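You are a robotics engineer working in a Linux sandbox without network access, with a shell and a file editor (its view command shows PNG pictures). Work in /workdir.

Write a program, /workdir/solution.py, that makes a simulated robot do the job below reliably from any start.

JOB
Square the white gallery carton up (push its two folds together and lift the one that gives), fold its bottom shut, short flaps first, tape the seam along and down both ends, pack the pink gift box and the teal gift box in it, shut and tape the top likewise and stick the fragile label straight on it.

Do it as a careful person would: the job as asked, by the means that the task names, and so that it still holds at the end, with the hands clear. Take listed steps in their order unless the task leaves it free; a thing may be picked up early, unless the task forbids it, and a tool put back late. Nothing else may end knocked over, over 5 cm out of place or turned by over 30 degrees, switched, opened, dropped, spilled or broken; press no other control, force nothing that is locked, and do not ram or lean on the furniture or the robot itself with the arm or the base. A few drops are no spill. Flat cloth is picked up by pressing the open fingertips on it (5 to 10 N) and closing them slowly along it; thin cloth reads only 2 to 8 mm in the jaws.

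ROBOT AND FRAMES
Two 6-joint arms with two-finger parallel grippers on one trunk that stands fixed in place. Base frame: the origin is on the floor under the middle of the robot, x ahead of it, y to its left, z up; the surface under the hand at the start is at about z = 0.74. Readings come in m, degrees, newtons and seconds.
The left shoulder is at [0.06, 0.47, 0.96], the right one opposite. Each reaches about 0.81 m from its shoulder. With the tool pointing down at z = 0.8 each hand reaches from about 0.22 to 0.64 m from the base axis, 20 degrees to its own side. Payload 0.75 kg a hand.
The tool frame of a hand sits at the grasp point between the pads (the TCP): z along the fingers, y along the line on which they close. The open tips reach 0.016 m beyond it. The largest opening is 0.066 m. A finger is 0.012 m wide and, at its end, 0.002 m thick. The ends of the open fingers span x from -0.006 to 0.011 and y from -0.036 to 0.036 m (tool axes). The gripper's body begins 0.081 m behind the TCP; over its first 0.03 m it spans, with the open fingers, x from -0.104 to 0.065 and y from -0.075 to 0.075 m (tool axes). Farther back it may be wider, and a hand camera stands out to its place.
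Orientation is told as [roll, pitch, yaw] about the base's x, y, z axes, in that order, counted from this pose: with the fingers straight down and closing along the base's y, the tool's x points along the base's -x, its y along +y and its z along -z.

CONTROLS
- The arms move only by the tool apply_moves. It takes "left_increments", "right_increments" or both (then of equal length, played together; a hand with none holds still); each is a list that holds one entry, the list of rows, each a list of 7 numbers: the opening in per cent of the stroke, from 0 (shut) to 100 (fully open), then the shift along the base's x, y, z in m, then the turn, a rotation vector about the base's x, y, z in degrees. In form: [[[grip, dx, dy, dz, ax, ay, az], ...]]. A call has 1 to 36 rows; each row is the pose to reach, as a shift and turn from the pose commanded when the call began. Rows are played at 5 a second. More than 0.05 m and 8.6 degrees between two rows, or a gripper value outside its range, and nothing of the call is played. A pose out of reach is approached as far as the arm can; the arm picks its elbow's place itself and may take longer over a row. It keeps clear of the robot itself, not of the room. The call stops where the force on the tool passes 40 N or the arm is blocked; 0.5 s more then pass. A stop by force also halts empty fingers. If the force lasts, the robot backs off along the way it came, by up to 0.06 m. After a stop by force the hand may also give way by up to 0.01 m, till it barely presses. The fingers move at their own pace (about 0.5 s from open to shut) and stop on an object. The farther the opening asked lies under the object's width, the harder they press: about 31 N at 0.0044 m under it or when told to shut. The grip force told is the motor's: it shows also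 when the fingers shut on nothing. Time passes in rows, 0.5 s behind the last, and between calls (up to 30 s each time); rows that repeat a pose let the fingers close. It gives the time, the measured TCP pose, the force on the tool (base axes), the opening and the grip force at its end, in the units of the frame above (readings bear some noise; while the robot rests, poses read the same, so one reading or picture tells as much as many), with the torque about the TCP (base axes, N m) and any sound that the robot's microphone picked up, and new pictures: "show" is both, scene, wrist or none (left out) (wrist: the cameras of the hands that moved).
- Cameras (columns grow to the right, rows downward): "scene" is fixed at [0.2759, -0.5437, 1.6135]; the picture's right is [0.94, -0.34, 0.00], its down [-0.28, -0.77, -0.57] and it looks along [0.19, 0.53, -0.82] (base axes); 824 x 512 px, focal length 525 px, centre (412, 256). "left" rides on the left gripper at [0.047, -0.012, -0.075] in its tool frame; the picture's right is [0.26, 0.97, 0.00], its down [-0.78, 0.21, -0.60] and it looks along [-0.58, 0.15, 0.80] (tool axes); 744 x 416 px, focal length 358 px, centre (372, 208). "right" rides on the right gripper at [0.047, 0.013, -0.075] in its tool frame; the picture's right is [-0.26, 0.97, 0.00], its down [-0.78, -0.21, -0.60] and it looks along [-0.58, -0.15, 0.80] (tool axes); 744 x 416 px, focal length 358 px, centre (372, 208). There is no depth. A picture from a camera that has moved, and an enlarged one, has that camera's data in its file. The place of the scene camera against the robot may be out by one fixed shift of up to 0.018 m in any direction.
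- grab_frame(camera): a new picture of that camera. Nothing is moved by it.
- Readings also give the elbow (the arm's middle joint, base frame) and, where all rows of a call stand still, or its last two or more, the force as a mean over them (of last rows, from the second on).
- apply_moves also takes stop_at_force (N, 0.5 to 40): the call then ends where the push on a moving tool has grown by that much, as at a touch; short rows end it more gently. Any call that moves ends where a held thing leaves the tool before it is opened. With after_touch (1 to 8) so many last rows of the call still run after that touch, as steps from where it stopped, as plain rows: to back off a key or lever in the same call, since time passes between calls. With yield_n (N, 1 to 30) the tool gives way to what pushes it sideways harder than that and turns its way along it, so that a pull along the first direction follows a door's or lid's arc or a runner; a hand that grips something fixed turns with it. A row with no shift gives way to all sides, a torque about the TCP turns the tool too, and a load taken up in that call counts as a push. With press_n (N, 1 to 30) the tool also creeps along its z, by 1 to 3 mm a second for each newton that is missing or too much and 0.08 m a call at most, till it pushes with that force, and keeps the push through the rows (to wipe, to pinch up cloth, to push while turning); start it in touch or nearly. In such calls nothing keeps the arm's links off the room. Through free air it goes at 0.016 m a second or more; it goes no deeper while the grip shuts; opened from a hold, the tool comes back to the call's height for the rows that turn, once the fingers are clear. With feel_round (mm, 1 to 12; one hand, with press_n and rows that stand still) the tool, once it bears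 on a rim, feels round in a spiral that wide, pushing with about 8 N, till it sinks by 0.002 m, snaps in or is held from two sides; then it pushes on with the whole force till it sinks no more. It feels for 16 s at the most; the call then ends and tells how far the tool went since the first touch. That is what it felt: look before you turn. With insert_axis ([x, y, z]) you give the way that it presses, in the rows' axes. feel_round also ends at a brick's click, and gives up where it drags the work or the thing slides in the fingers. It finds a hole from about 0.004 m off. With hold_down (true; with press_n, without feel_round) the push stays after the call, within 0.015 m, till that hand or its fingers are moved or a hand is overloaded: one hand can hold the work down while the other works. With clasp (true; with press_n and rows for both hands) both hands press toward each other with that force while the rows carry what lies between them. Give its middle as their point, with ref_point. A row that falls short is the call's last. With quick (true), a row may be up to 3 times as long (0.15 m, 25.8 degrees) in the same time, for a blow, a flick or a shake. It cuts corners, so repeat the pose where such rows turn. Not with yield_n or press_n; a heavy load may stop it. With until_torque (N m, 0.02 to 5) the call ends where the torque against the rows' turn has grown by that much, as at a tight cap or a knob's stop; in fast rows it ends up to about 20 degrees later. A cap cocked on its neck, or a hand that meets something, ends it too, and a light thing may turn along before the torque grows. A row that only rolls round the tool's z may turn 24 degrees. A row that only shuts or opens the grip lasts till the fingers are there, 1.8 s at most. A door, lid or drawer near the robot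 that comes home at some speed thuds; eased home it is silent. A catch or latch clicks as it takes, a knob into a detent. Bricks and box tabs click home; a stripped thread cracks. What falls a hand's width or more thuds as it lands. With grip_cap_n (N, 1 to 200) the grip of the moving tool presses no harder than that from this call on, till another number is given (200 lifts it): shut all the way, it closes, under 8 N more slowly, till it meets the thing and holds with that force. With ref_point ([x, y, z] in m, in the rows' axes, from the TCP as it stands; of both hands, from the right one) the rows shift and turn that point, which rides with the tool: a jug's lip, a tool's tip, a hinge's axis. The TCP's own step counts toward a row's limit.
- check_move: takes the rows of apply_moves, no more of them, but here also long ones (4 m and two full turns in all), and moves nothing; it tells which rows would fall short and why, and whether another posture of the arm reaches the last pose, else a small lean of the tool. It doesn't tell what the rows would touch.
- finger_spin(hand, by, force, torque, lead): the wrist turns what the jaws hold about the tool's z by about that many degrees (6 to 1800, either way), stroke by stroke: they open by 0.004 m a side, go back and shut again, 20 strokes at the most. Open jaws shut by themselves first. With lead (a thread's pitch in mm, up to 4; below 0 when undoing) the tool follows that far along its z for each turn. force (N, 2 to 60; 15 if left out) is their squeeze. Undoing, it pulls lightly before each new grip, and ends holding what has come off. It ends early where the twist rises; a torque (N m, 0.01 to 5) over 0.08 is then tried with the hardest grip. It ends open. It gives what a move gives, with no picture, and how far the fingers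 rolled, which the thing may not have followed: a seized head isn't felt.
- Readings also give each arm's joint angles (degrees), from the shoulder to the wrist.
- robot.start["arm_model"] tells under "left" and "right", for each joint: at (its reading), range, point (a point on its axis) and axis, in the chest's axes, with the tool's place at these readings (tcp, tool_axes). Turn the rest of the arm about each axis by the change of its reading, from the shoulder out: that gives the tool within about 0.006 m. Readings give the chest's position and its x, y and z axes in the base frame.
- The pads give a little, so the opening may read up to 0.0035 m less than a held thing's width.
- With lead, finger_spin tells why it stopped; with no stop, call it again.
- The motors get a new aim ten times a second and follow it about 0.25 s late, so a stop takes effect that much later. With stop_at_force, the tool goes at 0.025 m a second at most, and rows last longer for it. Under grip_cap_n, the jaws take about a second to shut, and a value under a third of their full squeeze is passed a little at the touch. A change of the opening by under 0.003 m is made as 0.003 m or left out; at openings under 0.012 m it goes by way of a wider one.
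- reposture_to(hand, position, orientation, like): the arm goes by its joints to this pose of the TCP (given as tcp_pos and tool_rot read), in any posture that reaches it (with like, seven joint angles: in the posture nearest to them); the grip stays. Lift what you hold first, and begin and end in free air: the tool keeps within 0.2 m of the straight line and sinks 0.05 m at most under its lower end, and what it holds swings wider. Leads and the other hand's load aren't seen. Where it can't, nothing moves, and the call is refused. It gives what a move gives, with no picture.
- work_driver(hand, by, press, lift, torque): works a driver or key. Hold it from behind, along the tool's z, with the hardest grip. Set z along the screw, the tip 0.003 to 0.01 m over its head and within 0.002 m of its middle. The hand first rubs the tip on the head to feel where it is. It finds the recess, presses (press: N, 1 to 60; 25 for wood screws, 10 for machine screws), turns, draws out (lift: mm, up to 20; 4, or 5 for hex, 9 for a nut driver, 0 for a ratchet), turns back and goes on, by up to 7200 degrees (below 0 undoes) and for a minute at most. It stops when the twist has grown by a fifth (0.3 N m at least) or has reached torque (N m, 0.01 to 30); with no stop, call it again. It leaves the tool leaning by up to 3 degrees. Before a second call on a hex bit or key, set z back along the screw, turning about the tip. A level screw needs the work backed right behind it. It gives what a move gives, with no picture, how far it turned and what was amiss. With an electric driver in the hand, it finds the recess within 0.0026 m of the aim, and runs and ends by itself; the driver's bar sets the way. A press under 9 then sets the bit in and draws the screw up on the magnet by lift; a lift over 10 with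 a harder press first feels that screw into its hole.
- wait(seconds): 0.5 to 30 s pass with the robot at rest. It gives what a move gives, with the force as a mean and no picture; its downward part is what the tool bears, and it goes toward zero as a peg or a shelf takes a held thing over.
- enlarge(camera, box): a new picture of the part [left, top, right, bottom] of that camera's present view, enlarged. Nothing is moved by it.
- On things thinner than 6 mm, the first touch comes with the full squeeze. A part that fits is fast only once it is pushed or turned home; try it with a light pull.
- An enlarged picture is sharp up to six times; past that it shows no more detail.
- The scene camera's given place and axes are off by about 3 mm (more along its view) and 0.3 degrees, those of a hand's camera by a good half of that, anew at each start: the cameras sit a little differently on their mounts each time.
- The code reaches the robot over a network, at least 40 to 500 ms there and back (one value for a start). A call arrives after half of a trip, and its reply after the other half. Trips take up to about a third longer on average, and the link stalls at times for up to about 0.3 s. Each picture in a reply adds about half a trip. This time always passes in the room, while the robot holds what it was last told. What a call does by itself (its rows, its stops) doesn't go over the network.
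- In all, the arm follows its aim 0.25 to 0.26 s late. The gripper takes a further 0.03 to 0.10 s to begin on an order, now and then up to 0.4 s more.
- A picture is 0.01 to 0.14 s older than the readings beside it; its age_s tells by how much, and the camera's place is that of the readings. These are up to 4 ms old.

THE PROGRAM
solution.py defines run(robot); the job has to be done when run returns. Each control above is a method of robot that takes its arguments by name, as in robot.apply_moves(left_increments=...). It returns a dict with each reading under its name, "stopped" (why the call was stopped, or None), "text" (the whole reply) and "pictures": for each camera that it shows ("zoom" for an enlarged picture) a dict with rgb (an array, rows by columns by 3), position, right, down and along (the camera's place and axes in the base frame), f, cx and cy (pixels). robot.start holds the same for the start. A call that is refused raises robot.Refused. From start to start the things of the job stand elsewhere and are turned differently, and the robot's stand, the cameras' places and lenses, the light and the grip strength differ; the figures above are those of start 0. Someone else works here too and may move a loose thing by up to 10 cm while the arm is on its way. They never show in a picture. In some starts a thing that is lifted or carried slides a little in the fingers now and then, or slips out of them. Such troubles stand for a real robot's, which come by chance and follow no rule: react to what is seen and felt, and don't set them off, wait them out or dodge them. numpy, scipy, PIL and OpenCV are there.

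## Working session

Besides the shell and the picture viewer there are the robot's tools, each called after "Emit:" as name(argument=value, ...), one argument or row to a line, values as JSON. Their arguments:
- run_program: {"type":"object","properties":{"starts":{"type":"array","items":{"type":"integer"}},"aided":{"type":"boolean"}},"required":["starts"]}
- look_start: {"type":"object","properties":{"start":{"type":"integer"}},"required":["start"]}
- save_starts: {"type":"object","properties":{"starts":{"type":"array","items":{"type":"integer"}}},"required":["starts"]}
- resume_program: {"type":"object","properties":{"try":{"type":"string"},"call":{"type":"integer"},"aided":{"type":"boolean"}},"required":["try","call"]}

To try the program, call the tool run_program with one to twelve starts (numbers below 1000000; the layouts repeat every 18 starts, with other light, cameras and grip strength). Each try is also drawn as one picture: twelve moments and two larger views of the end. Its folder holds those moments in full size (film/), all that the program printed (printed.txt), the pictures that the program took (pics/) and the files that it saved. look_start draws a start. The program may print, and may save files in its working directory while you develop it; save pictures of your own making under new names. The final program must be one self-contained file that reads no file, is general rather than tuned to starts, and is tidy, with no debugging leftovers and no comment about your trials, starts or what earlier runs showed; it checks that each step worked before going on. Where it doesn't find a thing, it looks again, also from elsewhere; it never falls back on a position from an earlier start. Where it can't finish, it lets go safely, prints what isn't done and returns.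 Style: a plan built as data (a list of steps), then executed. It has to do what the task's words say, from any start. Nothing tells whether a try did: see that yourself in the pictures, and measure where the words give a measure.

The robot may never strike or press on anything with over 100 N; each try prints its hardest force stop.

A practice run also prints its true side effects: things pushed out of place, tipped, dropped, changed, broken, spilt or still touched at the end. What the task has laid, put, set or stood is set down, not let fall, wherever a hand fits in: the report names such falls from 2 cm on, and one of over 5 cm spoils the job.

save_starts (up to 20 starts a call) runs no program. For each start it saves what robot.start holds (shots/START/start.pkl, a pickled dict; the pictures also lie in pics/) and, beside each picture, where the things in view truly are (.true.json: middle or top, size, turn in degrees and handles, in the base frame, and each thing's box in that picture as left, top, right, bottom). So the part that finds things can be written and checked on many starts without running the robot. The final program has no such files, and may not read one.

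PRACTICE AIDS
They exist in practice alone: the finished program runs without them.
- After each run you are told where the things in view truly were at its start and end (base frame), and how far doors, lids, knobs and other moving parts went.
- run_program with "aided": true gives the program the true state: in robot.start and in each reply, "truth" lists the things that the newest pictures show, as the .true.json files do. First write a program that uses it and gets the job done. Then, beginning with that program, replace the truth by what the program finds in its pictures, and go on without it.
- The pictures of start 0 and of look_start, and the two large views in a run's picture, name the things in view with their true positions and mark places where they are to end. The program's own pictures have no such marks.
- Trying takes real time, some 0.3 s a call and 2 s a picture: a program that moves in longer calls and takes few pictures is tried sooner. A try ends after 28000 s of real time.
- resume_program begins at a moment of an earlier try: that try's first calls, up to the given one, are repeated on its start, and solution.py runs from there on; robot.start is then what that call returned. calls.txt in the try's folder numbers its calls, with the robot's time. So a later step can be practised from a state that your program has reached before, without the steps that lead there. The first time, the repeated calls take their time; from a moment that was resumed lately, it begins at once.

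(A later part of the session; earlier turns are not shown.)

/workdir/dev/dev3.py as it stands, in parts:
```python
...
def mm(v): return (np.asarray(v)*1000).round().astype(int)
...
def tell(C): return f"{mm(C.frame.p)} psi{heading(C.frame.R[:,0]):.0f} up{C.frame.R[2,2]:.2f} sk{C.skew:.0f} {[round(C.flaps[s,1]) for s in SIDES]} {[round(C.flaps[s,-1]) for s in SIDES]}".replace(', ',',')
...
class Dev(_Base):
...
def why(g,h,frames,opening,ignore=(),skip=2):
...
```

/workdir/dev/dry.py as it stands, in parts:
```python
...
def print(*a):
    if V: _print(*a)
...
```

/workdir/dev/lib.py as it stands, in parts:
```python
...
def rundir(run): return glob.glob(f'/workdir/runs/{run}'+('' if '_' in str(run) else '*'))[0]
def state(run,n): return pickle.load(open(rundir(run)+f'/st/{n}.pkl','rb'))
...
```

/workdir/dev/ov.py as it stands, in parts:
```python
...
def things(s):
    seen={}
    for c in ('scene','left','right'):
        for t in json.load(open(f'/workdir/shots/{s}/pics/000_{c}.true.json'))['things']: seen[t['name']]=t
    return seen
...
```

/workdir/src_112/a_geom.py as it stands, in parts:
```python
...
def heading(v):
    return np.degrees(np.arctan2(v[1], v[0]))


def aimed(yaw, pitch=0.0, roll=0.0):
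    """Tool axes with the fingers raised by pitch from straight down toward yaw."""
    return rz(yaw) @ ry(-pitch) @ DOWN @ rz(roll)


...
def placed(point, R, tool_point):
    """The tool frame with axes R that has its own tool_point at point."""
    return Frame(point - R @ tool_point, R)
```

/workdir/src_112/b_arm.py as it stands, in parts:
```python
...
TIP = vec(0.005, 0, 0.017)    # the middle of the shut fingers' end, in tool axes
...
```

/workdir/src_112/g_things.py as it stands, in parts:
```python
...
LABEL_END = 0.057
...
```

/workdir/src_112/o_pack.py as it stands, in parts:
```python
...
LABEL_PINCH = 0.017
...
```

Emit:
run_program(
  starts=[18,19,21,22,23,29,30,31,33,35],
  aided=true,
)

```text
start 18: the program ran to its end; ended at 1486 s after 693 calls; force stops 0; side effects: none; picture: runs/112_start18/film.png
truly, at the start (base frame, m): white gallery carton middle [0.47, -0.123, 0.742], turned -90.0 degrees; pink gift box middle [0.365, 0.158, 0.757], turned -86.0 degrees; white gallery carton inside top [0.426, -0.123, 0.813], turned -90.0 degrees; teal gift box middle [0.498, 0.142, 0.757], turned -96.0 degrees; fragile label middle [0.591, 0.168, 0.815], turned -96.0 degrees; white gallery carton left bottom flap middle [0.388, -0.093, 0.748], turned to 0.0 degrees (shut 90.0, open 0.0); white gallery carton front bottom flap middle [0.384, -0.123, 0.742], turned to 0.0 degrees (shut 90.0, open 0.0); white gallery carton back bottom flap middle [0.383, -0.263, 0.751], turned to 0.0 degrees (shut 90.0, open 0.0); white gallery carton left wall middle [0.47, -0.093, 0.748], turned to 2.0 degrees (shut 90.0, open 0.0); white gallery carton right bottom flap middle [0.387, -0.293, 0.744], turned to -0.0 degrees (shut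 90.0, open 0.0); white gallery carton back wall middle [0.47, -0.263, 0.751], turned to 178.0 degrees (shut 90.0, open 0.0); white gallery carton right wall middle [0.47, -0.293, 0.744], turned to 2.0 degrees (shut 90.0, open 0.0); white gallery carton left top flap middle [0.553, -0.093, 0.748], turned to 0.0 degrees (shut 90.0, open 0.0); white gallery carton front top flap middle [0.557, -0.124, 0.742], turned to 0.0 degrees (shut 90.0, open 0.0); label feeder middle [0.617, 0.165, 0.777], turned -96.0 degrees; white gallery carton back top flap middle [0.556, -0.264, 0.751], turned to 0.0 degrees (shut 90.0, open 0.0)
truly, at the end (base frame, m): white gallery carton middle [0.48, -0.097, 0.792], turned -45.0 degrees; fragile label middle [0.45, -0.133, 0.845], turned -135.0 degrees; white gallery carton back top flap middle [0.406, -0.177, 0.843], turned to 90.3 degrees (shut 90.0, open 0.0); white gallery carton back wall middle [0.381, -0.202, 0.792], turned to 91.5 degrees (shut 90.0, open 0.0); white gallery carton left top flap middle [0.384, -0.102, 0.836], turned to 94.5 degrees (shut 90.0, open 0.0); white gallery carton right top flap middle [0.477, -0.197, 0.838], turned to 92.0 degrees (shut 90.0, open 0.0); white gallery carton front top flap middle [0.455, -0.123, 0.843], turned to 90.5 degrees (shut 90.0, open 0.0); white gallery carton left wall middle [0.358, -0.078, 0.792], turned to 88.5 degrees (shut 90.0, open 0.0); label feeder middle [0.617, 0.165, 0.777], turned -96.0 degrees; white gallery carton right wall middle [0.503, -0.221, 0.792], turned to 88.5 degrees (shut 90.0, open 0.0)
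truly, parts that move: white gallery carton left bottom flap turns from 90 (shut) to 0 (open) degrees: 0 at the start, -0.8 to 159.7 on the way, 89.7 at the end; white gallery carton front bottom flap turns from 90 (shut) to 0 (open) degrees: 0 at the start, -1.5 to 90.7 on the way, 90 at the end; white gallery carton back bottom flap turns from 90 (shut) to 0 (open) degrees: 0 at the start, -1.5 to 90.6 on the way, 90 at the end; white gallery carton left wall turns from 90 (shut) to 0 (open) degrees: 2 at the start, 2 to 135 on the way, 88.5 at the end; white gallery carton right bottom flap turns from 90 (shut) to 0 (open) degrees: -0 at the start, -0 to 157.3 on the way, 89.7 at the end; white gallery carton back wall turns from 90 (shut) to 0 (open) degrees: 178 at the start, 45 to 178 on the way, 91.5 at the end; white gallery carton right wall turns from 90 (shut) to 0 (open) degrees: 2 at the start, 2 to 135 on the way, 88.5 at the end; white gallery carton left top flap turns from 90 (shut) to 0 (open) degrees: 0 at the start, 0 to 156.1 on the way, 94.5 at the end

start 19: the program ran to its end; ended at 1368 s after 713 calls; force stops 0; side effects: none; picture: runs/112_start19/film.png
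truly, at the start (base frame, m): pink gift box middle [0.409, 0.09, 0.757], turned -75.0 degrees; white gallery carton inside top [0.475, -0.17, 0.813], turned -90.0 degrees; teal gift box middle [0.528, 0.114, 0.757], turned -74.0 degrees; fragile label middle [0.648, 0.107, 0.815], turned -89.0 degrees; white gallery carton left bottom flap middle [0.438, -0.14, 0.748], turned to 0.0 degrees (shut 90.0, open 0.0); white gallery carton front bottom flap middle [0.434, -0.17, 0.742], turned to 0.0 degrees (shut 90.0, open 0.0); white gallery carton back bottom flap middle [0.434, -0.31, 0.751], turned to 0.0 degrees (shut 90.0, open 0.0); white gallery carton left wall middle [0.52, -0.14, 0.748], turned to 2.0 degrees (shut 90.0, open 0.0); white gallery carton right bottom flap middle [0.438, -0.34, 0.744], turned to -0.0 degrees (shut 90.0, open 0.0); white gallery carton back wall middle [0.52, -0.31, 0.751], turned to 178.0 degrees (shut 90.0, open 0.0); white gallery carton right wall middle [0.52, -0.34, 0.744], turned to 2.0 degrees (shut 90.0, open 0.0); white gallery carton left top flap middle [0.602, -0.14, 0.748], turned to 0.0 degrees (shut 90.0, open 0.0); white gallery carton front top flap middle [0.606, -0.17, 0.742], turned to 0.0 degrees (shut 90.0, open 0.0); white gallery carton back top flap middle [0.606, -0.31, 0.751], turned to 0.0 degrees (shut 90.0, open 0.0); white gallery carton right top flap middle [0.602, -0.34, 0.744], turned to -0.0 degrees (shut 90.0, open 0.0); label feeder middle [0.674, 0.107, 0.777], turned -89.0 degrees
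truly, at the end (base frame, m): white gallery carton middle [0.479, -0.094, 0.792], turned -45.0 degrees; fragile label middle [0.454, -0.134, 0.845], turned -135.0 degrees; red tape gun middle [0.538, -0.597, 0.769], turned -4.0 degrees; white gallery carton back wall middle [0.382, -0.2, 0.792], turned to 92.4 degrees (shut 90.0, open 0.0)
truly, parts that move: white gallery carton left bottom flap turns from 90 (shut) to 0 (open) degrees: 0 at the start, 0 to 159.3 on the way, 89.7 at the end; white gallery carton front bottom flap turns from 90 (shut) to 0 (open) degrees: 0 at the start, -1.5 to 90.5 on the way, 90 at the end; white gallery carton back bottom flap turns from 90 (shut) to 0 (open) degrees: 0 at the start, -0.5 to 90.4 on the way, 90 at the end; white gallery carton left wall turns from 90 (shut) to 0 (open) degrees: 2 at the start, 2 to 135 on the way, 87.6 at the end; white gallery carton right bottom flap turns from 90 (shut) to 0 (open) degrees: -0 at the start, -0 to 156.2 on the way, 89.7 at the end; white gallery carton back wall turns from 90 (shut) to 0 (open) degrees: 178 at the start, 45 to 178 on the way, 92.4 at the end; white gallery carton right wall turns from 90 (shut) to 0 (open) degrees: 2 at the start, 2 to 135 on the way, 87.6 at the end; white gallery carton left top flap turns from 90 (shut) to 0 (open) degrees: 0 at the start, 0 to 158.9 on the way, 92.7 at the end

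start 21: the program ran to its end; ended at 147 s after 59 calls; force stops 0; side effects: none; picture: runs/112_start21/film.png
truly, at the start (base frame, m): white gallery carton middle [0.42, -0.02, 0.742], turned -90.0 degrees; pink gift box middle [0.307, 0.255, 0.757], turned -101.0 degrees; white gallery carton inside top [0.375, -0.02, 0.813], turned -90.0 degrees; teal gift box middle [0.438, 0.261, 0.757], turned -112.0 degrees; fragile label middle [0.54, 0.263, 0.815], turned -86.0 degrees; white gallery carton left bottom flap middle [0.338, 0.01, 0.748], turned to 0.0 degrees (shut 90.0, open 0.0); white gallery carton front bottom flap middle [0.334, -0.02, 0.742], turned to 0.0 degrees (shut 90.0, open 0.0); white gallery carton left wall middle [0.42, 0.01, 0.748], turned to 2.0 degrees (shut 90.0, open 0.0); white gallery carton back bottom flap middle [0.334, -0.16, 0.751], turned to 0.0 degrees (shut 90.0, open 0.0); white gallery carton back wall middle [0.42, -0.16, 0.751], turned to 178.0 degrees (shut 90.0, open 0.0); white gallery carton right bottom flap middle [0.338, -0.19, 0.744], turned to -0.0 degrees (shut 90.0, open 0.0); white gallery carton right wall middle [0.42, -0.19, 0.744], turned to 2.0 degrees (shut 90.0, open 0.0); white gallery carton left top flap middle [0.502, 0.01, 0.748], turned to 0.0 degrees (shut 90.0, open 0.0); white gallery carton front top flap middle [0.506, -0.02, 0.742], turned to 0.0 degrees (shut 90.0, open 0.0); white gallery carton back top flap middle [0.506, -0.16, 0.751], turned to 0.0 degrees (shut 90.0, open 0.0); label feeder middle [0.566, 0.265, 0.777], turned -86.0 degrees
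truly, at the end (base frame, m): white gallery carton middle [0.42, -0.02, 0.742], turned -90.0 degrees; pink gift box middle [0.307, 0.255, 0.757], turned -101.0 degrees; white gallery carton inside top [0.375, -0.02, 0.813], turned -90.0 degrees; teal gift box middle [0.438, 0.261, 0.757], turned -112.0 degrees; fragile label middle [0.54, 0.263, 0.815], turned -86.0 degrees; label feeder middle [0.566, 0.265, 0.777], turned -86.0 degrees; red tape gun middle [0.463, -0.438, 0.769], turned 0.0 degrees
truly, parts that move: white gallery carton left bottom flap turns from 90 (shut) to 0 (open) degrees: 0 at the start, 0 to 0 on the way, 0 at the end; white gallery carton front bottom flap turns from 90 (shut) to 0 (open) degrees: 0 at the start, 0 to 0 on the way, 0 at the end; white gallery carton left wall turns from 90 (shut) to 0 (open) degrees: 2 at the start, 2 to 2 on the way, 2 at the end; white gallery carton back bottom flap turns from 90 (shut) to 0 (open) degrees: 0 at the start, 0 to 0 on the way, 0 at the end; white gallery carton back wall turns from 90 (shut) to 0 (open) degrees: 178 at the start, 178 to 178 on the way, 178 at the end; white gallery carton right bottom flap turns from 90 (shut) to 0 (open) degrees: -0 at the start, -0 to -0 on the way, -0 at the end; white gallery carton right wall turns from 90 (shut) to 0 (open) degrees: 2 at the start, 2 to 2 on the way, 2 at the end; white gallery carton left top flap turns from 90 (shut) to 0 (open) degrees: 0 at the start, 0 to 0 on the way, 0 at the end

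start 22: the program ran to its end; ended at 1529 s after 718 calls; force stops 0; side effects: none; picture: runs/112_start22/film.png
truly, at the start (base frame, m): white gallery carton middle [0.419, -0.072, 0.742], turned -90.0 degrees; pink gift box middle [0.304, 0.213, 0.757], turned -76.0 degrees; white gallery carton inside top [0.375, -0.072, 0.813], turned -90.0 degrees; teal gift box middle [0.417, 0.17, 0.757], turned -101.0 degrees; fragile label middle [0.531, 0.221, 0.815], turned -100.0 degrees; white gallery carton left bottom flap middle [0.337, -0.042, 0.748], turned to 0.0 degrees (shut 90.0, open 0.0); white gallery carton front bottom flap middle [0.333, -0.072, 0.742], turned to 0.0 degrees (shut 90.0, open 0.0); white gallery carton left wall middle [0.419, -0.042, 0.748], turned to 2.0 degrees (shut 90.0, open 0.0); white gallery carton back bottom flap middle [0.333, -0.212, 0.751], turned to 0.0 degrees (shut 90.0, open 0.0); white gallery carton back wall middle [0.419, -0.212, 0.751], turned to 178.0 degrees (shut 90.0, open 0.0); white gallery carton right bottom flap middle [0.336, -0.242, 0.744], turned to -0.0 degrees (shut 90.0, open 0.0); white gallery carton right wall middle [0.419, -0.242, 0.744], turned to 2.0 degrees (shut 90.0, open 0.0); white gallery carton left top flap middle [0.502, -0.042, 0.748], turned to 0.0 degrees (shut 90.0, open 0.0); white gallery carton front top flap middle [0.506, -0.072, 0.742], turned to 0.0 degrees (shut 90.0, open 0.0); white gallery carton back top flap middle [0.505, -0.212, 0.751], turned to 0.0 degrees (shut 90.0, open 0.0); white gallery carton right top flap middle [0.501, -0.242, 0.744], turned to -0.0 degrees (shut 90.0, open 0.0)
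truly, at the end (base frame, m): white gallery carton middle [0.477, -0.102, 0.792], turned -46.0 degrees; fragile label middle [0.446, -0.135, 0.845], turned -137.0 degrees; red tape gun middle [0.453, -0.476, 0.769], turned -7.0 degrees; white gallery carton back wall middle [0.378, -0.207, 0.792], turned to 92.1 degrees (shut 90.0, open 0.0); white gallery carton back top flap middle [0.403, -0.182, 0.843], turned to 90.2 degrees (shut 90.0, open 0.0); white gallery carton right top flap middle [0.473, -0.203, 0.839], turned to 90.9 degrees (shut 90.0, open 0.0); white gallery carton right wall middle [0.498, -0.227, 0.792], turned to 87.9 degrees (shut 90.0, open 0.0); white gallery carton back bottom flap middle [0.403, -0.182, 0.742], turned to 90.0 degrees (shut 90.0, open 0.0); white gallery carton front top flap middle [0.451, -0.127, 0.843], turned to 90.4 degrees (shut 90.0, open 0.0); white gallery carton left top flap middle [0.382, -0.106, 0.837], turned to 92.7 degrees (shut 90.0, open 0.0); label feeder middle [0.556, 0.216, 0.777], turned -100.0 degrees; white gallery carton left wall middle [0.356, -0.082, 0.792], turned to 87.9 degrees (shut 90.0, open 0.0)
truly, parts that move: white gallery carton left bottom flap turns from 90 (shut) to 0 (open) degrees: 0 at the start, 0 to 158.6 on the way, 89.7 at the end; white gallery carton front bottom flap turns from 90 (shut) to 0 (open) degrees: 0 at the start, -1.5 to 90.6 on the way, 90 at the end; white gallery carton left wall turns from 90 (shut) to 0 (open) degrees: 2 at the start, 2 to 135 on the way, 87.9 at the end; white gallery carton back bottom flap turns from 90 (shut) to 0 (open) degrees: 0 at the start, -1 to 90.4 on the way, 90 at the end; white gallery carton back wall turns from 90 (shut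) to 0 (open) degrees: 178 at the start, 45 to 178 on the way, 92.1 at the end; white gallery carton right bottom flap turns from 90 (shut) to 0 (open) degrees: -0 at the start, -0 to 156.5 on the way, 89.7 at the end; white gallery carton right wall turns from 90 (shut) to 0 (open) degrees: 2 at the start, 2 to 135 on the way, 87.9 at the end; white gallery carton left top flap turns from 90 (shut) to 0 (open) degrees: 0 at the start, 0 to 158.1 on the way, 92.7 at the end

start 23: the program ran to its end; ended at 1349 s after 687 calls; force stops 0; side effects: none; picture: runs/112_start23/film.png
truly, at the start (base frame, m): white gallery carton middle [0.42, -0.12, 0.742], turned -90.0 degrees; pink gift box middle [0.33, 0.139, 0.757], turned -87.0 degrees; white gallery carton inside top [0.375, -0.12, 0.813], turned -90.0 degrees; teal gift box middle [0.414, 0.127, 0.757], turned -99.0 degrees; fragile label middle [0.522, 0.158, 0.815], turned -79.0 degrees; white gallery carton back wall middle [0.42, -0.26, 0.751], turned to 178.0 degrees (shut 90.0, open 0.0); white gallery carton back bottom flap middle [0.334, -0.26, 0.751], turned to 0.0 degrees (shut 90.0, open 0.0); white gallery carton front bottom flap middle [0.334, -0.12, 0.742], turned to 0.0 degrees (shut 90.0, open 0.0); white gallery carton left wall middle [0.42, -0.09, 0.748], turned to 2.0 degrees (shut 90.0, open 0.0); white gallery carton left bottom flap middle [0.338, -0.09, 0.748], turned to 0.0 degrees (shut 90.0, open 0.0); white gallery carton right wall middle [0.42, -0.29, 0.744], turned to 2.0 degrees (shut 90.0, open 0.0); white gallery carton right bottom flap middle [0.338, -0.29, 0.744], turned to -0.0 degrees (shut 90.0, open 0.0); label feeder middle [0.548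, 0.163, 0.777], turned -79.0 degrees; white gallery carton back top flap middle [0.506, -0.26, 0.751], turned to 0.0 degrees (shut 90.0, open 0.0); white gallery carton front top flap middle [0.506, -0.12, 0.742], turned to 0.0 degrees (shut 90.0, open 0.0); white gallery carton left top flap middle [0.502, -0.09, 0.748], turned to 0.0 degrees (shut 90.0, open 0.0)
truly, at the end (base frame, m): white gallery carton middle [0.48, -0.104, 0.792], turned -47.0 degrees; fragile label middle [0.522, 0.158, 0.815], turned -79.0 degrees; white gallery carton back top flap middle [0.405, -0.182, 0.843], turned to 90.3 degrees (shut 90.0, open 0.0); white gallery carton back wall middle [0.379, -0.206, 0.792], turned to 92.2 degrees (shut 90.0, open 0.0); white gallery carton right top flap middle [0.474, -0.204, 0.839], turned to 90.3 degrees (shut 90.0, open 0.0); white gallery carton left top flap middle [0.385, -0.106, 0.839], turned to 90.6 degrees (shut 90.0, open 0.0); label feeder middle [0.548, 0.163, 0.777], turned -79.0 degrees; white gallery carton front top flap middle [0.454, -0.129, 0.843], turned to 90.4 degrees (shut 90.0, open 0.0); white gallery carton right wall middle [0.499, -0.23, 0.792], turned to 87.8 degrees (shut 90.0, open 0.0); red tape gun middle [0.457, -0.504, 0.769], turned -1.0 degrees; white gallery carton left wall middle [0.36, -0.081, 0.792], turned to 87.8 degrees (shut 90.0, open 0.0); white gallery carton back bottom flap middle [0.405, -0.182, 0.742], turned to 90.0 degrees (shut 90.0, open 0.0)
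truly, parts that move: white gallery carton back wall turns from 90 (shut) to 0 (open) degrees: 178 at the start, 45 to 178 on the way, 92.2 at the end; white gallery carton back bottom flap turns from 90 (shut) to 0 (open) degrees: 0 at the start, -1.5 to 90.5 on the way, 90 at the end; white gallery carton front bottom flap turns from 90 (shut) to 0 (open) degrees: 0 at the start, -1.4 to 90.6 on the way, 90 at the end; white gallery carton left wall turns from 90 (shut) to 0 (open) degrees: 2 at the start, 2 to 135 on the way, 87.8 at the end; white gallery carton left bottom flap turns from 90 (shut) to 0 (open) degrees: 0 at the start, 0 to 159.2 on the way, 89.7 at the end; white gallery carton right wall turns from 90 (shut) to 0 (open) degrees: 2 at the start, 2 to 135 on the way, 87.8 at the end; white gallery carton right bottom flap turns from 90 (shut) to 0 (open) degrees: -0 at the start, -0 to 155.1 on the way, 89.7 at the end; white gallery carton back top flap turns from 90 (shut) to 0 (open) degrees: 0 at the start, -0.3 to 90.4 on the way, 90.3 at the end

start 29: the program ran to its end; ended at 1378 s after 703 calls; force stops 0; side effects: none; picture: runs/112_start29/film.png
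truly, at the start (base frame, m): white gallery carton middle [0.42, -0.07, 0.742], turned -90.0 degrees; pink gift box middle [0.307, 0.181, 0.757], turned -75.0 degrees; white gallery carton inside top [0.375, -0.07, 0.813], turned -90.0 degrees; teal gift box middle [0.414, 0.178, 0.757], turned -98.0 degrees; fragile label middle [0.548, 0.209, 0.815], turned -85.0 degrees; white gallery carton left bottom flap middle [0.338, -0.04, 0.748], turned to 0.0 degrees (shut 90.0, open 0.0); white gallery carton front bottom flap middle [0.334, -0.07, 0.742], turned to 0.0 degrees (shut 90.0, open 0.0); white gallery carton left wall middle [0.42, -0.04, 0.748], turned to 2.0 degrees (shut 90.0, open 0.0); white gallery carton back bottom flap middle [0.334, -0.21, 0.751], turned to 0.0 degrees (shut 90.0, open 0.0); white gallery carton back wall middle [0.42, -0.21, 0.751], turned to 178.0 degrees (shut 90.0, open 0.0); white gallery carton left top flap middle [0.502, -0.04, 0.748], turned to 0.0 degrees (shut 90.0, open 0.0); white gallery carton right bottom flap middle [0.338, -0.24, 0.744], turned to -0.0 degrees (shut 90.0, open 0.0); white gallery carton front top flap middle [0.506, -0.07, 0.742], turned to 0.0 degrees (shut 90.0, open 0.0); white gallery carton right wall middle [0.42, -0.24, 0.744], turned to 2.0 degrees (shut 90.0, open 0.0); white gallery carton back top flap middle [0.506, -0.21, 0.751], turned to 0.0 degrees (shut 90.0, open 0.0); white gallery carton right top flap middle [0.502, -0.24, 0.744], turned to -0.0 degrees (shut 90.0, open 0.0)
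truly, at the end (base frame, m): white gallery carton middle [0.477, -0.095, 0.792], turned -46.0 degrees; fragile label middle [0.445, -0.129, 0.845], turned -136.0 degrees; white gallery carton back top flap middle [0.404, -0.174, 0.843], turned to 90.3 degrees (shut 90.0, open 0.0); white gallery carton back wall middle [0.378, -0.199, 0.792], turned to 92.1 degrees (shut 90.0, open 0.0); label feeder middle [0.573, 0.211, 0.777], turned -85.0 degrees; white gallery carton right top flap middle [0.473, -0.195, 0.838], turned to 92.0 degrees (shut 90.0, open 0.0); white gallery carton left top flap middle [0.382, -0.099, 0.835], turned to 96.8 degrees (shut 90.0, open 0.0); white gallery carton front top flap middle [0.452, -0.12, 0.843], turned to 90.5 degrees (shut 90.0, open 0.0); white gallery carton right wall middle [0.499, -0.22, 0.792], turned to 87.9 degrees (shut 90.0, open 0.0); red tape gun middle [0.441, -0.51, 0.769], turned 1.0 degrees; white gallery carton left wall middle [0.357, -0.074, 0.792], turned to 87.9 degrees (shut 90.0, open 0.0)
truly, parts that move: white gallery carton left bottom flap turns from 90 (shut) to 0 (open) degrees: 0 at the start, 0 to 159.8 on the way, 89.7 at the end; white gallery carton front bottom flap turns from 90 (shut) to 0 (open) degrees: 0 at the start, -1.5 to 90.6 on the way, 90 at the end; white gallery carton left wall turns from 90 (shut) to 0 (open) degrees: 2 at the start, 2 to 135 on the way, 87.9 at the end; white gallery carton back bottom flap turns from 90 (shut) to 0 (open) degrees: 0 at the start, -1.5 to 90.5 on the way, 90 at the end; white gallery carton back wall turns from 90 (shut) to 0 (open) degrees: 178 at the start, 45 to 178 on the way, 92.1 at the end; white gallery carton left top flap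 turns from 90 (shut) to 0 (open) degrees: 0 at the start, 0 to 160.2 on the way, 96.8 at the end; white gallery carton right bottom flap turns from 90 (shut) to 0 (open) degrees: -0 at the start, -0 to 158.6 on the way, 89.7 at the end; white gallery carton front top flap turns from 90 (shut) to 0 (open) degrees: 0 at the start, -2.2 to 90.6 on the way, 90.5 at the end

start 30: the program ran to its end; ended at 1575 s after 793 calls; force stops 0; side effects: none; picture: runs/112_start30/film.png
truly, at the start (base frame, m): white gallery carton middle [0.467, -0.122, 0.742], turned -91.0 degrees; pink gift box middle [0.384, 0.135, 0.757], turned -81.0 degrees; white gallery carton inside top [0.423, -0.121, 0.813], turned -91.0 degrees; teal gift box middle [0.475, 0.17, 0.757], turned -82.0 degrees; fragile label middle [0.595, 0.151, 0.815], turned -95.0 degrees; white gallery carton left bottom flap middle [0.385, -0.091, 0.748], turned to 0.0 degrees (shut 90.0, open 0.0); white gallery carton front bottom flap middle [0.381, -0.121, 0.742], turned to 0.0 degrees (shut 90.0, open 0.0); white gallery carton back bottom flap middle [0.379, -0.261, 0.751], turned to 0.0 degrees (shut 90.0, open 0.0); white gallery carton right bottom flap middle [0.383, -0.291, 0.744], turned to -0.0 degrees (shut 90.0, open 0.0); white gallery carton left wall middle [0.468, -0.092, 0.748], turned to 2.0 degrees (shut 90.0, open 0.0); white gallery carton back wall middle [0.466, -0.262, 0.751], turned to 178.0 degrees (shut 90.0, open 0.0); white gallery carton right wall middle [0.465, -0.292, 0.744], turned to 2.0 degrees (shut 90.0, open 0.0); white gallery carton left top flap middle [0.55, -0.093, 0.748], turned to 0.0 degrees (shut 90.0, open 0.0); label feeder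 middle [0.621, 0.149, 0.777], turned -95.0 degrees; white gallery carton front top flap middle [0.554, -0.123, 0.742], turned to 0.0 degrees (shut 90.0, open 0.0); white gallery carton back top flap middle [0.552, -0.263, 0.751], turned to 0.0 degrees (shut 90.0, open 0.0)
truly, at the end (base frame, m): white gallery carton middle [0.387, -0.211, 0.792], turned 137.0 degrees; fragile label middle [0.42, -0.174, 0.845], turned -133.0 degrees; white gallery carton front top flap middle [0.411, -0.184, 0.843], turned to 90.3 degrees (shut 90.0, open 0.0); white gallery carton right top flap middle [0.386, -0.11, 0.839], turned to 90.0 degrees (shut 90.0, open 0.0); white gallery carton left top flap middle [0.482, -0.202, 0.835], turned to 97.3 degrees (shut 90.0, open 0.0); white gallery carton back top flap middle [0.456, -0.128, 0.843], turned to 90.3 degrees (shut 90.0, open 0.0); white gallery carton right wall middle [0.359, -0.087, 0.792], turned to 87.9 degrees (shut 90.0, open 0.0)
truly, parts that move: white gallery carton left bottom flap turns from 90 (shut) to 0 (open) degrees: 0 at the start, 0 to 160.1 on the way, 89.7 at the end; white gallery carton front bottom flap turns from 90 (shut) to 0 (open) degrees: 0 at the start, -1.4 to 90.6 on the way, 90 at the end; white gallery carton back bottom flap turns from 90 (shut) to 0 (open) degrees: 0 at the start, -1.5 to 90.5 on the way, 90 at the end; white gallery carton right bottom flap turns from 90 (shut) to 0 (open) degrees: -0 at the start, -0 to 156.5 on the way, 89.7 at the end; white gallery carton left wall turns from 90 (shut) to 0 (open) degrees: 2 at the start, 2 to 135 on the way, 87.9 at the end; white gallery carton back wall turns from 90 (shut) to 0 (open) degrees: 178 at the start, 45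 to 178 on the way, 92.1 at the end; white gallery carton right wall turns from 90 (shut) to 0 (open) degrees: 2 at the start, 2 to 135 on the way, 87.9 at the end; white gallery carton left top flap turns from 90 (shut) to 0 (open) degrees: 0 at the start, 0 to 161.6 on the way, 97.3 at the end

start 31: the program ran to its end; ended at 1428 s after 730 calls; force stops 0; side effects: none; picture: runs/112_start31/film.png
truly, at the start (base frame, m): white gallery carton middle [0.42, -0.17, 0.742], turned -90.0 degrees; pink gift box middle [0.321, 0.111, 0.757], turned -72.0 degrees; white gallery carton inside top [0.375, -0.17, 0.813], turned -90.0 degrees; teal gift box middle [0.42, 0.093, 0.757], turned -92.0 degrees; fragile label middle [0.524, 0.097, 0.815], turned -70.0 degrees; white gallery carton back wall middle [0.42, -0.31, 0.751], turned to 178.0 degrees (shut 90.0, open 0.0); white gallery carton back top flap middle [0.506, -0.31, 0.751], turned to 0.0 degrees (shut 90.0, open 0.0); white gallery carton right wall middle [0.42, -0.34, 0.744], turned to 2.0 degrees (shut 90.0, open 0.0); white gallery carton back bottom flap middle [0.334, -0.31, 0.751], turned to 0.0 degrees (shut 90.0, open 0.0); white gallery carton front top flap middle [0.506, -0.17, 0.742], turned to 0.0 degrees (shut 90.0, open 0.0); white gallery carton left wall middle [0.42, -0.14, 0.748], turned to 2.0 degrees (shut 90.0, open 0.0); white gallery carton left top flap middle [0.502, -0.14, 0.748], turned to 0.0 degrees (shut 90.0, open 0.0); white gallery carton front bottom flap middle [0.334, -0.17, 0.742], turned to 0.0 degrees (shut 90.0, open 0.0); white gallery carton left bottom flap middle [0.338, -0.14, 0.748], turned to 0.0 degrees (shut 90.0, open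 0.0); carton leaflet middle [0.782, -0.262, 0.873], turned -85.0 degrees; red tape gun middle [0.434, -0.569, 0.769], turned -10.0 degrees
truly, at the end (base frame, m): white gallery carton middle [0.471, -0.104, 0.792], turned -45.0 degrees; fragile label middle [0.443, -0.138, 0.845], turned -136.0 degrees; white gallery carton back top flap middle [0.398, -0.184, 0.843], turned to 90.3 degrees (shut 90.0, open 0.0); white gallery carton back wall middle [0.373, -0.209, 0.792], turned to 92.1 degrees (shut 90.0, open 0.0); white gallery carton left top flap middle [0.376, -0.109, 0.836], turned to 94.6 degrees (shut 90.0, open 0.0); white gallery carton left wall middle [0.35, -0.084, 0.792], turned to 87.9 degrees (shut 90.0, open 0.0); white gallery carton front top flap middle [0.446, -0.129, 0.843], turned to 90.5 degrees (shut 90.0, open 0.0); white gallery carton right top flap middle [0.468, -0.205, 0.838], turned to 91.4 degrees (shut 90.0, open 0.0); white gallery carton right wall middle [0.493, -0.229, 0.792], turned to 87.9 degrees (shut 90.0, open 0.0); label feeder middle [0.549, 0.106, 0.777], turned -70.0 degrees
truly, parts that move: white gallery carton back wall turns from 90 (shut) to 0 (open) degrees: 178 at the start, 45 to 178 on the way, 92.1 at the end; white gallery carton back top flap turns from 90 (shut) to 0 (open) degrees: 0 at the start, -0.5 to 90.5 on the way, 90.3 at the end; white gallery carton right wall turns from 90 (shut) to 0 (open) degrees: 2 at the start, 2 to 135 on the way, 87.9 at the end; white gallery carton back bottom flap turns from 90 (shut) to 0 (open) degrees: 0 at the start, -1.5 to 90.5 on the way, 90 at the end; white gallery carton front top flap turns from 90 (shut) to 0 (open) degrees: 0 at the start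, -2 to 90.6 on the way, 90.5 at the end; white gallery carton left wall turns from 90 (shut) to 0 (open) degrees: 2 at the start, 2 to 135 on the way, 87.9 at the end; white gallery carton left top flap turns from 90 (shut) to 0 (open) degrees: 0 at the start, 0 to 157.5 on the way, 94.6 at the end; white gallery carton front bottom flap turns from 90 (shut) to 0 (open) degrees: 0 at the start, -1.5 to 90.7 on the way, 90 at the end

start 33: the program ran to its end; ended at 1447 s after 700 calls; force stops 1, the hardest at 40 N; side effects: none; picture: runs/112_start33/film.png
truly, at the start (base frame, m): white gallery carton middle [0.42, -0.12, 0.742], turned -90.0 degrees; pink gift box middle [0.311, 0.145, 0.757], turned -89.0 degrees; white gallery carton inside top [0.375, -0.12, 0.813], turned -90.0 degrees; teal gift box middle [0.435, 0.158, 0.757], turned -94.0 degrees; fragile label middle [0.536, 0.142, 0.815], turned -86.0 degrees; white gallery carton left bottom flap middle [0.338, -0.09, 0.748], turned to 0.0 degrees (shut 90.0, open 0.0); white gallery carton front bottom flap middle [0.334, -0.12, 0.742], turned to 0.0 degrees (shut 90.0, open 0.0); white gallery carton left wall middle [0.42, -0.09, 0.748], turned to 2.0 degrees (shut 90.0, open 0.0); white gallery carton back bottom flap middle [0.334, -0.26, 0.751], turned to 0.0 degrees (shut 90.0, open 0.0); white gallery carton back wall middle [0.42, -0.26, 0.751], turned to 178.0 degrees (shut 90.0, open 0.0); white gallery carton left top flap middle [0.502, -0.09, 0.748], turned to 0.0 degrees (shut 90.0, open 0.0); white gallery carton right bottom flap middle [0.338, -0.29, 0.744], turned to -0.0 degrees (shut 90.0, open 0.0); white gallery carton front top flap middle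 [0.506, -0.12, 0.742], turned to 0.0 degrees (shut 90.0, open 0.0); white gallery carton right wall middle [0.42, -0.29, 0.744], turned to 2.0 degrees (shut 90.0, open 0.0); white gallery carton back top flap middle [0.506, -0.26, 0.751], turned to 0.0 degrees (shut 90.0, open 0.0); white gallery carton right top flap middle [0.502, -0.29, 0.744], turned to -0.0 degrees (shut 90.0, open 0.0)
truly, at the end (base frame, m): white gallery carton middle [0.479, -0.098, 0.792], turned -47.0 degrees; fragile label middle [0.448, -0.131, 0.845], turned -138.0 degrees; red tape gun middle [0.445, -0.556, 0.769], turned -23.0 degrees; label feeder middle [0.562, 0.144, 0.777], turned -86.0 degrees
truly, parts that move: white gallery carton left bottom flap turns from 90 (shut) to 0 (open) degrees: 0 at the start, 0 to 161.7 on the way, 89.7 at the end; white gallery carton front bottom flap turns from 90 (shut) to 0 (open) degrees: 0 at the start, -5.7 to 90.7 on the way, 90 at the end; white gallery carton left wall turns from 90 (shut) to 0 (open) degrees: 2 at the start, 2 to 135 on the way, 87.8 at the end; white gallery carton back bottom flap turns from 90 (shut) to 0 (open) degrees: 0 at the start, -1.2 to 90.5 on the way, 90 at the end; white gallery carton back wall turns from 90 (shut) to 0 (open) degrees: 178 at the start, 45 to 178 on the way, 92.2 at the end; white gallery carton left top flap turns from 90 (shut) to 0 (open) degrees: 0 at the start, 0 to 158.1 on the way, 92.5 at the end; white gallery carton right bottom flap turns from 90 (shut) to 0 (open) degrees: -0 at the start, -0 to 155.6 on the way, 89.7 at the end; white gallery carton front top flap turns from 90 (shut) to 0 (open) degrees: 0 at the start, -0.9 to 90.5 on the way, 90.4 at the end

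start 35: the program ran to its end; ended at 1440 s after 714 calls; force stops 0; side effects: none; picture: runs/112_start35/film.png
truly, at the start (base frame, m): white gallery carton middle [0.42, -0.07, 0.742], turned -90.0 degrees; pink gift box middle [0.33, 0.168, 0.757], turned -72.0 degrees; white gallery carton inside top [0.375, -0.07, 0.813], turned -90.0 degrees; teal gift box middle [0.423, 0.19, 0.757], turned -93.0 degrees; fragile label middle [0.554, 0.19, 0.815], turned -90.0 degrees; label feeder middle [0.58, 0.19, 0.777], turned -90.0 degrees; white gallery carton left bottom flap middle [0.338, -0.04, 0.748], turned to 0.0 degrees (shut 90.0, open 0.0); white gallery carton front bottom flap middle [0.334, -0.07, 0.742], turned to 0.0 degrees (shut 90.0, open 0.0); white gallery carton back bottom flap middle [0.334, -0.21, 0.751], turned to 0.0 degrees (shut 90.0, open 0.0); white gallery carton left wall middle [0.42, -0.04, 0.748], turned to 2.0 degrees (shut 90.0, open 0.0); white gallery carton right bottom flap middle [0.338, -0.24, 0.744], turned to -0.0 degrees (shut 90.0, open 0.0); white gallery carton back wall middle [0.42, -0.21, 0.751], turned to 178.0 degrees (shut 90.0, open 0.0); white gallery carton right wall middle [0.42, -0.24, 0.744], turned to 2.0 degrees (shut 90.0, open 0.0); white gallery carton left top flap middle [0.502, -0.04, 0.748], turned to 0.0 degrees (shut 90.0, open 0.0); white gallery carton front top flap middle [0.506, -0.07, 0.742], turned to 0.0 degrees (shut 90.0, open 0.0); white gallery carton back top flap middle [0.506, -0.21, 0.751], turned to 0.0 degrees (shut 90.0, open 0.0)
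truly, at the end (base frame, m): white gallery carton middle [0.475, -0.093, 0.792], turned -46.0 degrees; fragile label middle [0.447, -0.128, 0.845], turned -136.0 degrees; white gallery carton back top flap middle [0.403, -0.173, 0.843], turned to 90.2 degrees (shut 90.0, open 0.0); white gallery carton back wall middle [0.377, -0.198, 0.792], turned to 92.8 degrees (shut 90.0, open 0.0); white gallery carton left top flap middle [0.381, -0.097, 0.837], turned to 93.1 degrees (shut 90.0, open 0.0); white gallery carton right top flap middle [0.471, -0.194, 0.839], turned to 90.6 degrees (shut 90.0, open 0.0); label feeder middle [0.58, 0.19, 0.777], turned -90.0 degrees; white gallery carton front top flap middle [0.45, -0.118, 0.843], turned to 90.4 degrees (shut 90.0, open 0.0); white gallery carton left wall middle [0.355, -0.073, 0.792], turned to 87.2 degrees (shut 90.0, open 0.0); white gallery carton right wall middle [0.497, -0.219, 0.792], turned to 87.2 degrees (shut 90.0, open 0.0)
truly, parts that move: white gallery carton left bottom flap turns from 90 (shut) to 0 (open) degrees: 0 at the start, 0 to 159.2 on the way, 89.7 at the end; white gallery carton front bottom flap turns from 90 (shut) to 0 (open) degrees: 0 at the start, -1.5 to 90.5 on the way, 90 at the end; white gallery carton back bottom flap turns from 90 (shut) to 0 (open) degrees: 0 at the start, -1.5 to 90.4 on the way, 90 at the end; white gallery carton left wall turns from 90 (shut) to 0 (open) degrees: 2 at the start, 2 to 135 on the way, 87.2 at the end; white gallery carton right bottom flap turns from 90 (shut) to 0 (open) degrees: -0 at the start, -0 to 155.5 on the way, 89.7 at the end; white gallery carton back wall turns from 90 (shut) to 0 (open) degrees: 178 at the start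, 45 to 178 on the way, 92.8 at the end; white gallery carton right wall turns from 90 (shut) to 0 (open) degrees: 2 at the start, 2 to 135 on the way, 87.2 at the end; white gallery carton left top flap turns from 90 (shut) to 0 (open) degrees: 0 at the start, 0 to 158.2 on the way, 93.1 at the end
```

```bash
cd /workdir; dev/sum 112 112 12 | cut -c1-240
```

```text
#### 112_start18 0@1,60 1@60,66 2@66,90,126,144 3@145,162 4@163,178,202 5@206,227 6@228,315 7@326,354,371 8@372,394,420 9@426,450,471 10@477,493 11@494,514 12@518,546 13@547,639 14@650 15@650,690
  STOP 195 stopped in row 32 (left hand): the held thing left the tool; the commanded pose is now the measured one
finished 1484.8
#### 112_start19 0@1,50 1@50,62 2@62,76,99,136,157 3@158,175 4@176,190,214 5@218,242 6@243,330 7@340,371,388 8@389,411,436 9@442,460,483 10@489,505 11@506,530 12@534,566 13@567,653 14@663 15@667,710
  STOP 207 stopped in row 32 (right hand): the held thing left the tool; the commanded pose is now the measured one
  STOP 523 stopped in row 32 (left hand): the held thing left the tool; the commanded pose is now the measured one
  repose refused 688 left [ 61.  36.  76.  79.  -9. -16.]
finished 1367.9
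#### 112_start21 0@1,58 1@58
TROUBLE ValueError('Cannot align zero length primary vectors') ['experiment:2600', 'achieve:2397', 'find_things:2537', 'true_carton:2469', 'scipy.spatial.transform._rotation.Rotation.align_vectors:3560']
#### 112_start22 0@1,63 1@63,69 2@69,93,129,150 3@151,168 4@169,184,207 5@211,230 6@231,317 7@328,356,373 8@374,394,421 9@427,446,469 10@475,492 11@493,518 12@522,550 13@551,640 14@651 15@651,692
  STOP 200 stopped in row 32 (left hand): the held thing left the tool; the commanded pose is now the measured one
  STOP 511 stopped in row 32 (left hand): the held thing left the tool; the commanded pose is now the measured one
  repose refused 667 left [ 61.  33.  79.  83.  -9. -13.]
   unsure 695 1v b0.00 s1.00
   unsure 699 1v b0.00 s0.59
  search 717 label T[ 446 -135  845] yaw-137.0 tilt0 d[-9 14  5] dyaw-0.3
finished 1528.5
#### 112_start23 0@1,58 1@58,64 2@64,88,118,139 3@140,159 4@160,176,200 5@204,225 6@226,320 7@331,364,381 8@382,404,429 9@435,459,482 10@488,506 11@507,530 12@534,566 13@567,660 14@671 15@671,675,678,681,684
  search 63 feeder T[522 158 815] yaw-79.0 tilt0 d[-12   4   0] dyaw-0.3
  STOP 193 stopped in row 32 (left hand): the held thing left the tool; the commanded pose is now the measured one
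  repose refused 312 right [  -7.   -5.  123. -121.  -11.  -42.]
  STOP 523 stopped in row 32 (left hand): the held thing left the tool; the commanded pose is now the measured one
stick the label on: the left hand has no posture for taking the label
   at 674 ['close_in:1467', 'approach:2541', 'approach:793', 'choose:773']
stick the label on: the left hand has no posture for taking the label
   at 677 ['close_in:1467', 'approach:2541', 'approach:793', 'choose:773']
   ... 1 more
   at 680 ['close_in:1467', 'approach:2541', 'approach:793', 'choose:773']
stick the label on: the left hand has no posture for taking the label
   at 683 ['close_in:1467', 'approach:2541', 'approach:793', 'choose:773']
FAILED
#### 112_start29 0@1,62 1@62,77 2@77,101,136,157 3@158,176 4@177,194,216 5@220,242 6@243,331 7@342,371,390 8@391,413,435 9@441,462,487 10@493,511 11@512,534 12@538,566 13@567,653 14@664 15@664,700
finished 1377.9
#### 112_start30 0@1,60 1@60,66 2@66,86,122,143 3@144,160 4@161,178,199 5@203,226 6@227,323 7@334,365,383 8@384,406,429 9@435,454,472 10@478,494 11@495,518 12@522,548 13@549,643,749 14@760 15@760,790
  search 64 gun T[ 503 -531  769] yaw-4.0 tilt0 d[-5 22  0] dyaw-2.0
tape left ###############...
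stick the label on: the left hand has no posture for dabbing the label
   at 788 ['approach:2541', 'approach:793', 'choose:773']
finished 1574.3
#### 112_start31 0@1,60 1@60,66 2@66,90,128,149 3@150,167 4@168,184,206 5@210,234 6@235,324 7@335,363,382 8@383,405,432 9@438,441,445,449,473,500 10@506,522 11@523,548 12@552,580 13@581,670 14@681 15@681,726
  STOP 199 stopped in row 32 (left hand): the held thing left the tool; the commanded pose is now the measured one
pack the teal gift box: the left hand has no posture for relaying a box
   at 442 ['relay:2240', 'close_in:1467', 'approach:2541', 'approach:793', 'choose:773']
pack the teal gift box: the left hand has no posture for relaying a box
   at 446 ['relay:2240', 'close_in:1467', 'approach:2541', 'approach:793', 'choose:773']
pack the teal gift box: the left hand has no posture for relaying a box
   at 450 ['relay:2240', 'close_in:1467', 'approach:2541', 'approach:793', 'choose:773']
  STOP 541 stopped in row 32 (left hand): the held thing left the tool; the commanded pose is now the measured one
  repose refused 701 left [ 60.  36.  76. 104. -11. -10.]
finished 1427.8
#### 112_start33 0@1,56 1@56,67 2@67,90,124,143 3@144,160 4@161,178,199 5@203,231 6@232,317 7@328,361,377 8@378,399,418 9@424,446,466 10@472,489 11@490,515 12@519,549 13@550,646 14@657 15@661,698
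  STOP 138 stopped in row 22 (right hand): the force on the tool passed its limit at 40 N (the readings are from after th
square the carton up: the move was stopped: stopped in row 22 (right hand): the force on the tool passed its limit at 40 N (the readings are from afte
   at 138 ['push_wall:1673', 'go:1460', 'move:510', 'play:483']
  STOP 508 stopped in row 32 (left hand): the held thing left the tool; the commanded pose is now the measured one
  see 700 label 1v b1.00 s0.37 T[ 448 -131  845] yaw-138.0 tilt0 d[-10  -3   4] dyaw-0.1
finished 1446.4
#### 112_start35 0@1,58 1@58,64 2@64,81,115,136 3@137,154 4@155,172,196 5@200,223 6@224,316 7@327,356,373 8@374,397,417,441 9@447,469,490 10@496,511 11@512,535 12@539,566 13@567,655 14@666 15@666,710
  STOP 189 stopped in row 32 (left hand): the held thing left the tool; the commanded pose is now the measured one
  STOP 391 stopped in row 14 (left hand): the held thing left the tool; the commanded pose is now the measured one
pack the pink gift box: stopped in row 14 (left hand): the held thing left the tool; the commanded pose is now the measured one
   at 392 ['relay:2242', 'go:1460', 'move:510', 'play:486']
  STOP 528 stopped in row 32 (left hand): the held thing left the tool; the commanded pose is now the measured one
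  repose refused 685 left [ 63.  34.  79.  73.  -9. -13.]
finished 1439.3
```

View /workdir/runs/112_start18/film.png

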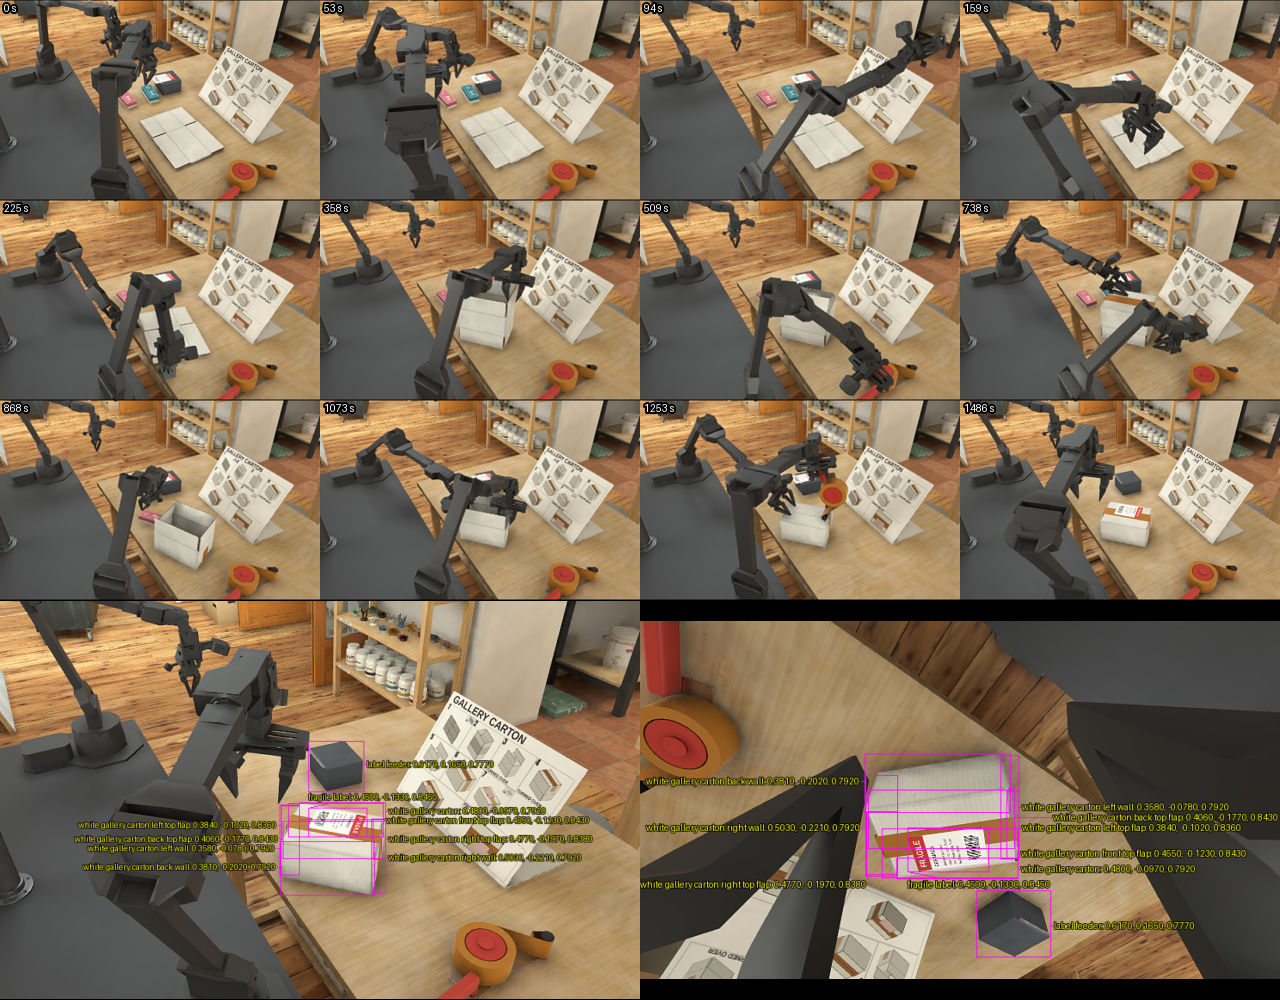

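```bash
cd /workdir; cat > /tmp/a.py <<'E'
exec(open('/workdir/dev/lib.py').read())
def load(run,n): g=Dev.__new__(Dev); g.__dict__.update(state(run,n)); return g
print(sorted(int(x[:-4]) for x in os.listdir(rundir('112_start23')+'/st') if x[0]!='i')[-6:])
g=load('112_start23',sorted(int(x[:-4]) for x in os.listdir(rundir('112_start23')+'/st') if x[0]!='i')[-3])
F=g.things['feeder'].frame; print(mm(F.p),heading(F.R[:,0]),tell(g.things['carton']),list(g.things))
def pinch(roll,out=0.0): return placed(F(LABEL_PINCH - LABEL_END - out, 0, 0), F.R @ aimed(0, 80, roll), TIP)
for roll in (90,-90):
    print(roll); why(g,'left',[pinch(roll, 0.05), pinch(roll), pinch(roll, 0.04) + Z * 0.05],0.024,('feeder',))
E
python3 /tmp/a.py
```

```text
[672, 675, 678, 681, 684, 686]
[510 162 815] 10.748921071736092 [ 421 -152  795] psi133 up1.00 sk4 [93,90,92,91] [98,90,102,91] ['board', 'feeder', 'carton', 'gun']
90
 leeway [21.0, 20.0, 29.0] q4 [73.0, 69.0, 72.0] q2min 102.0
    trunk [-5, 20, 20] box 8 of 10
-90
 leeway [22.0, 21.0, 26.0] q4 [-79.0, -75.0, -77.0] q2min 104.0
    trunk [-7, 20, 20] box 8 of 10
```

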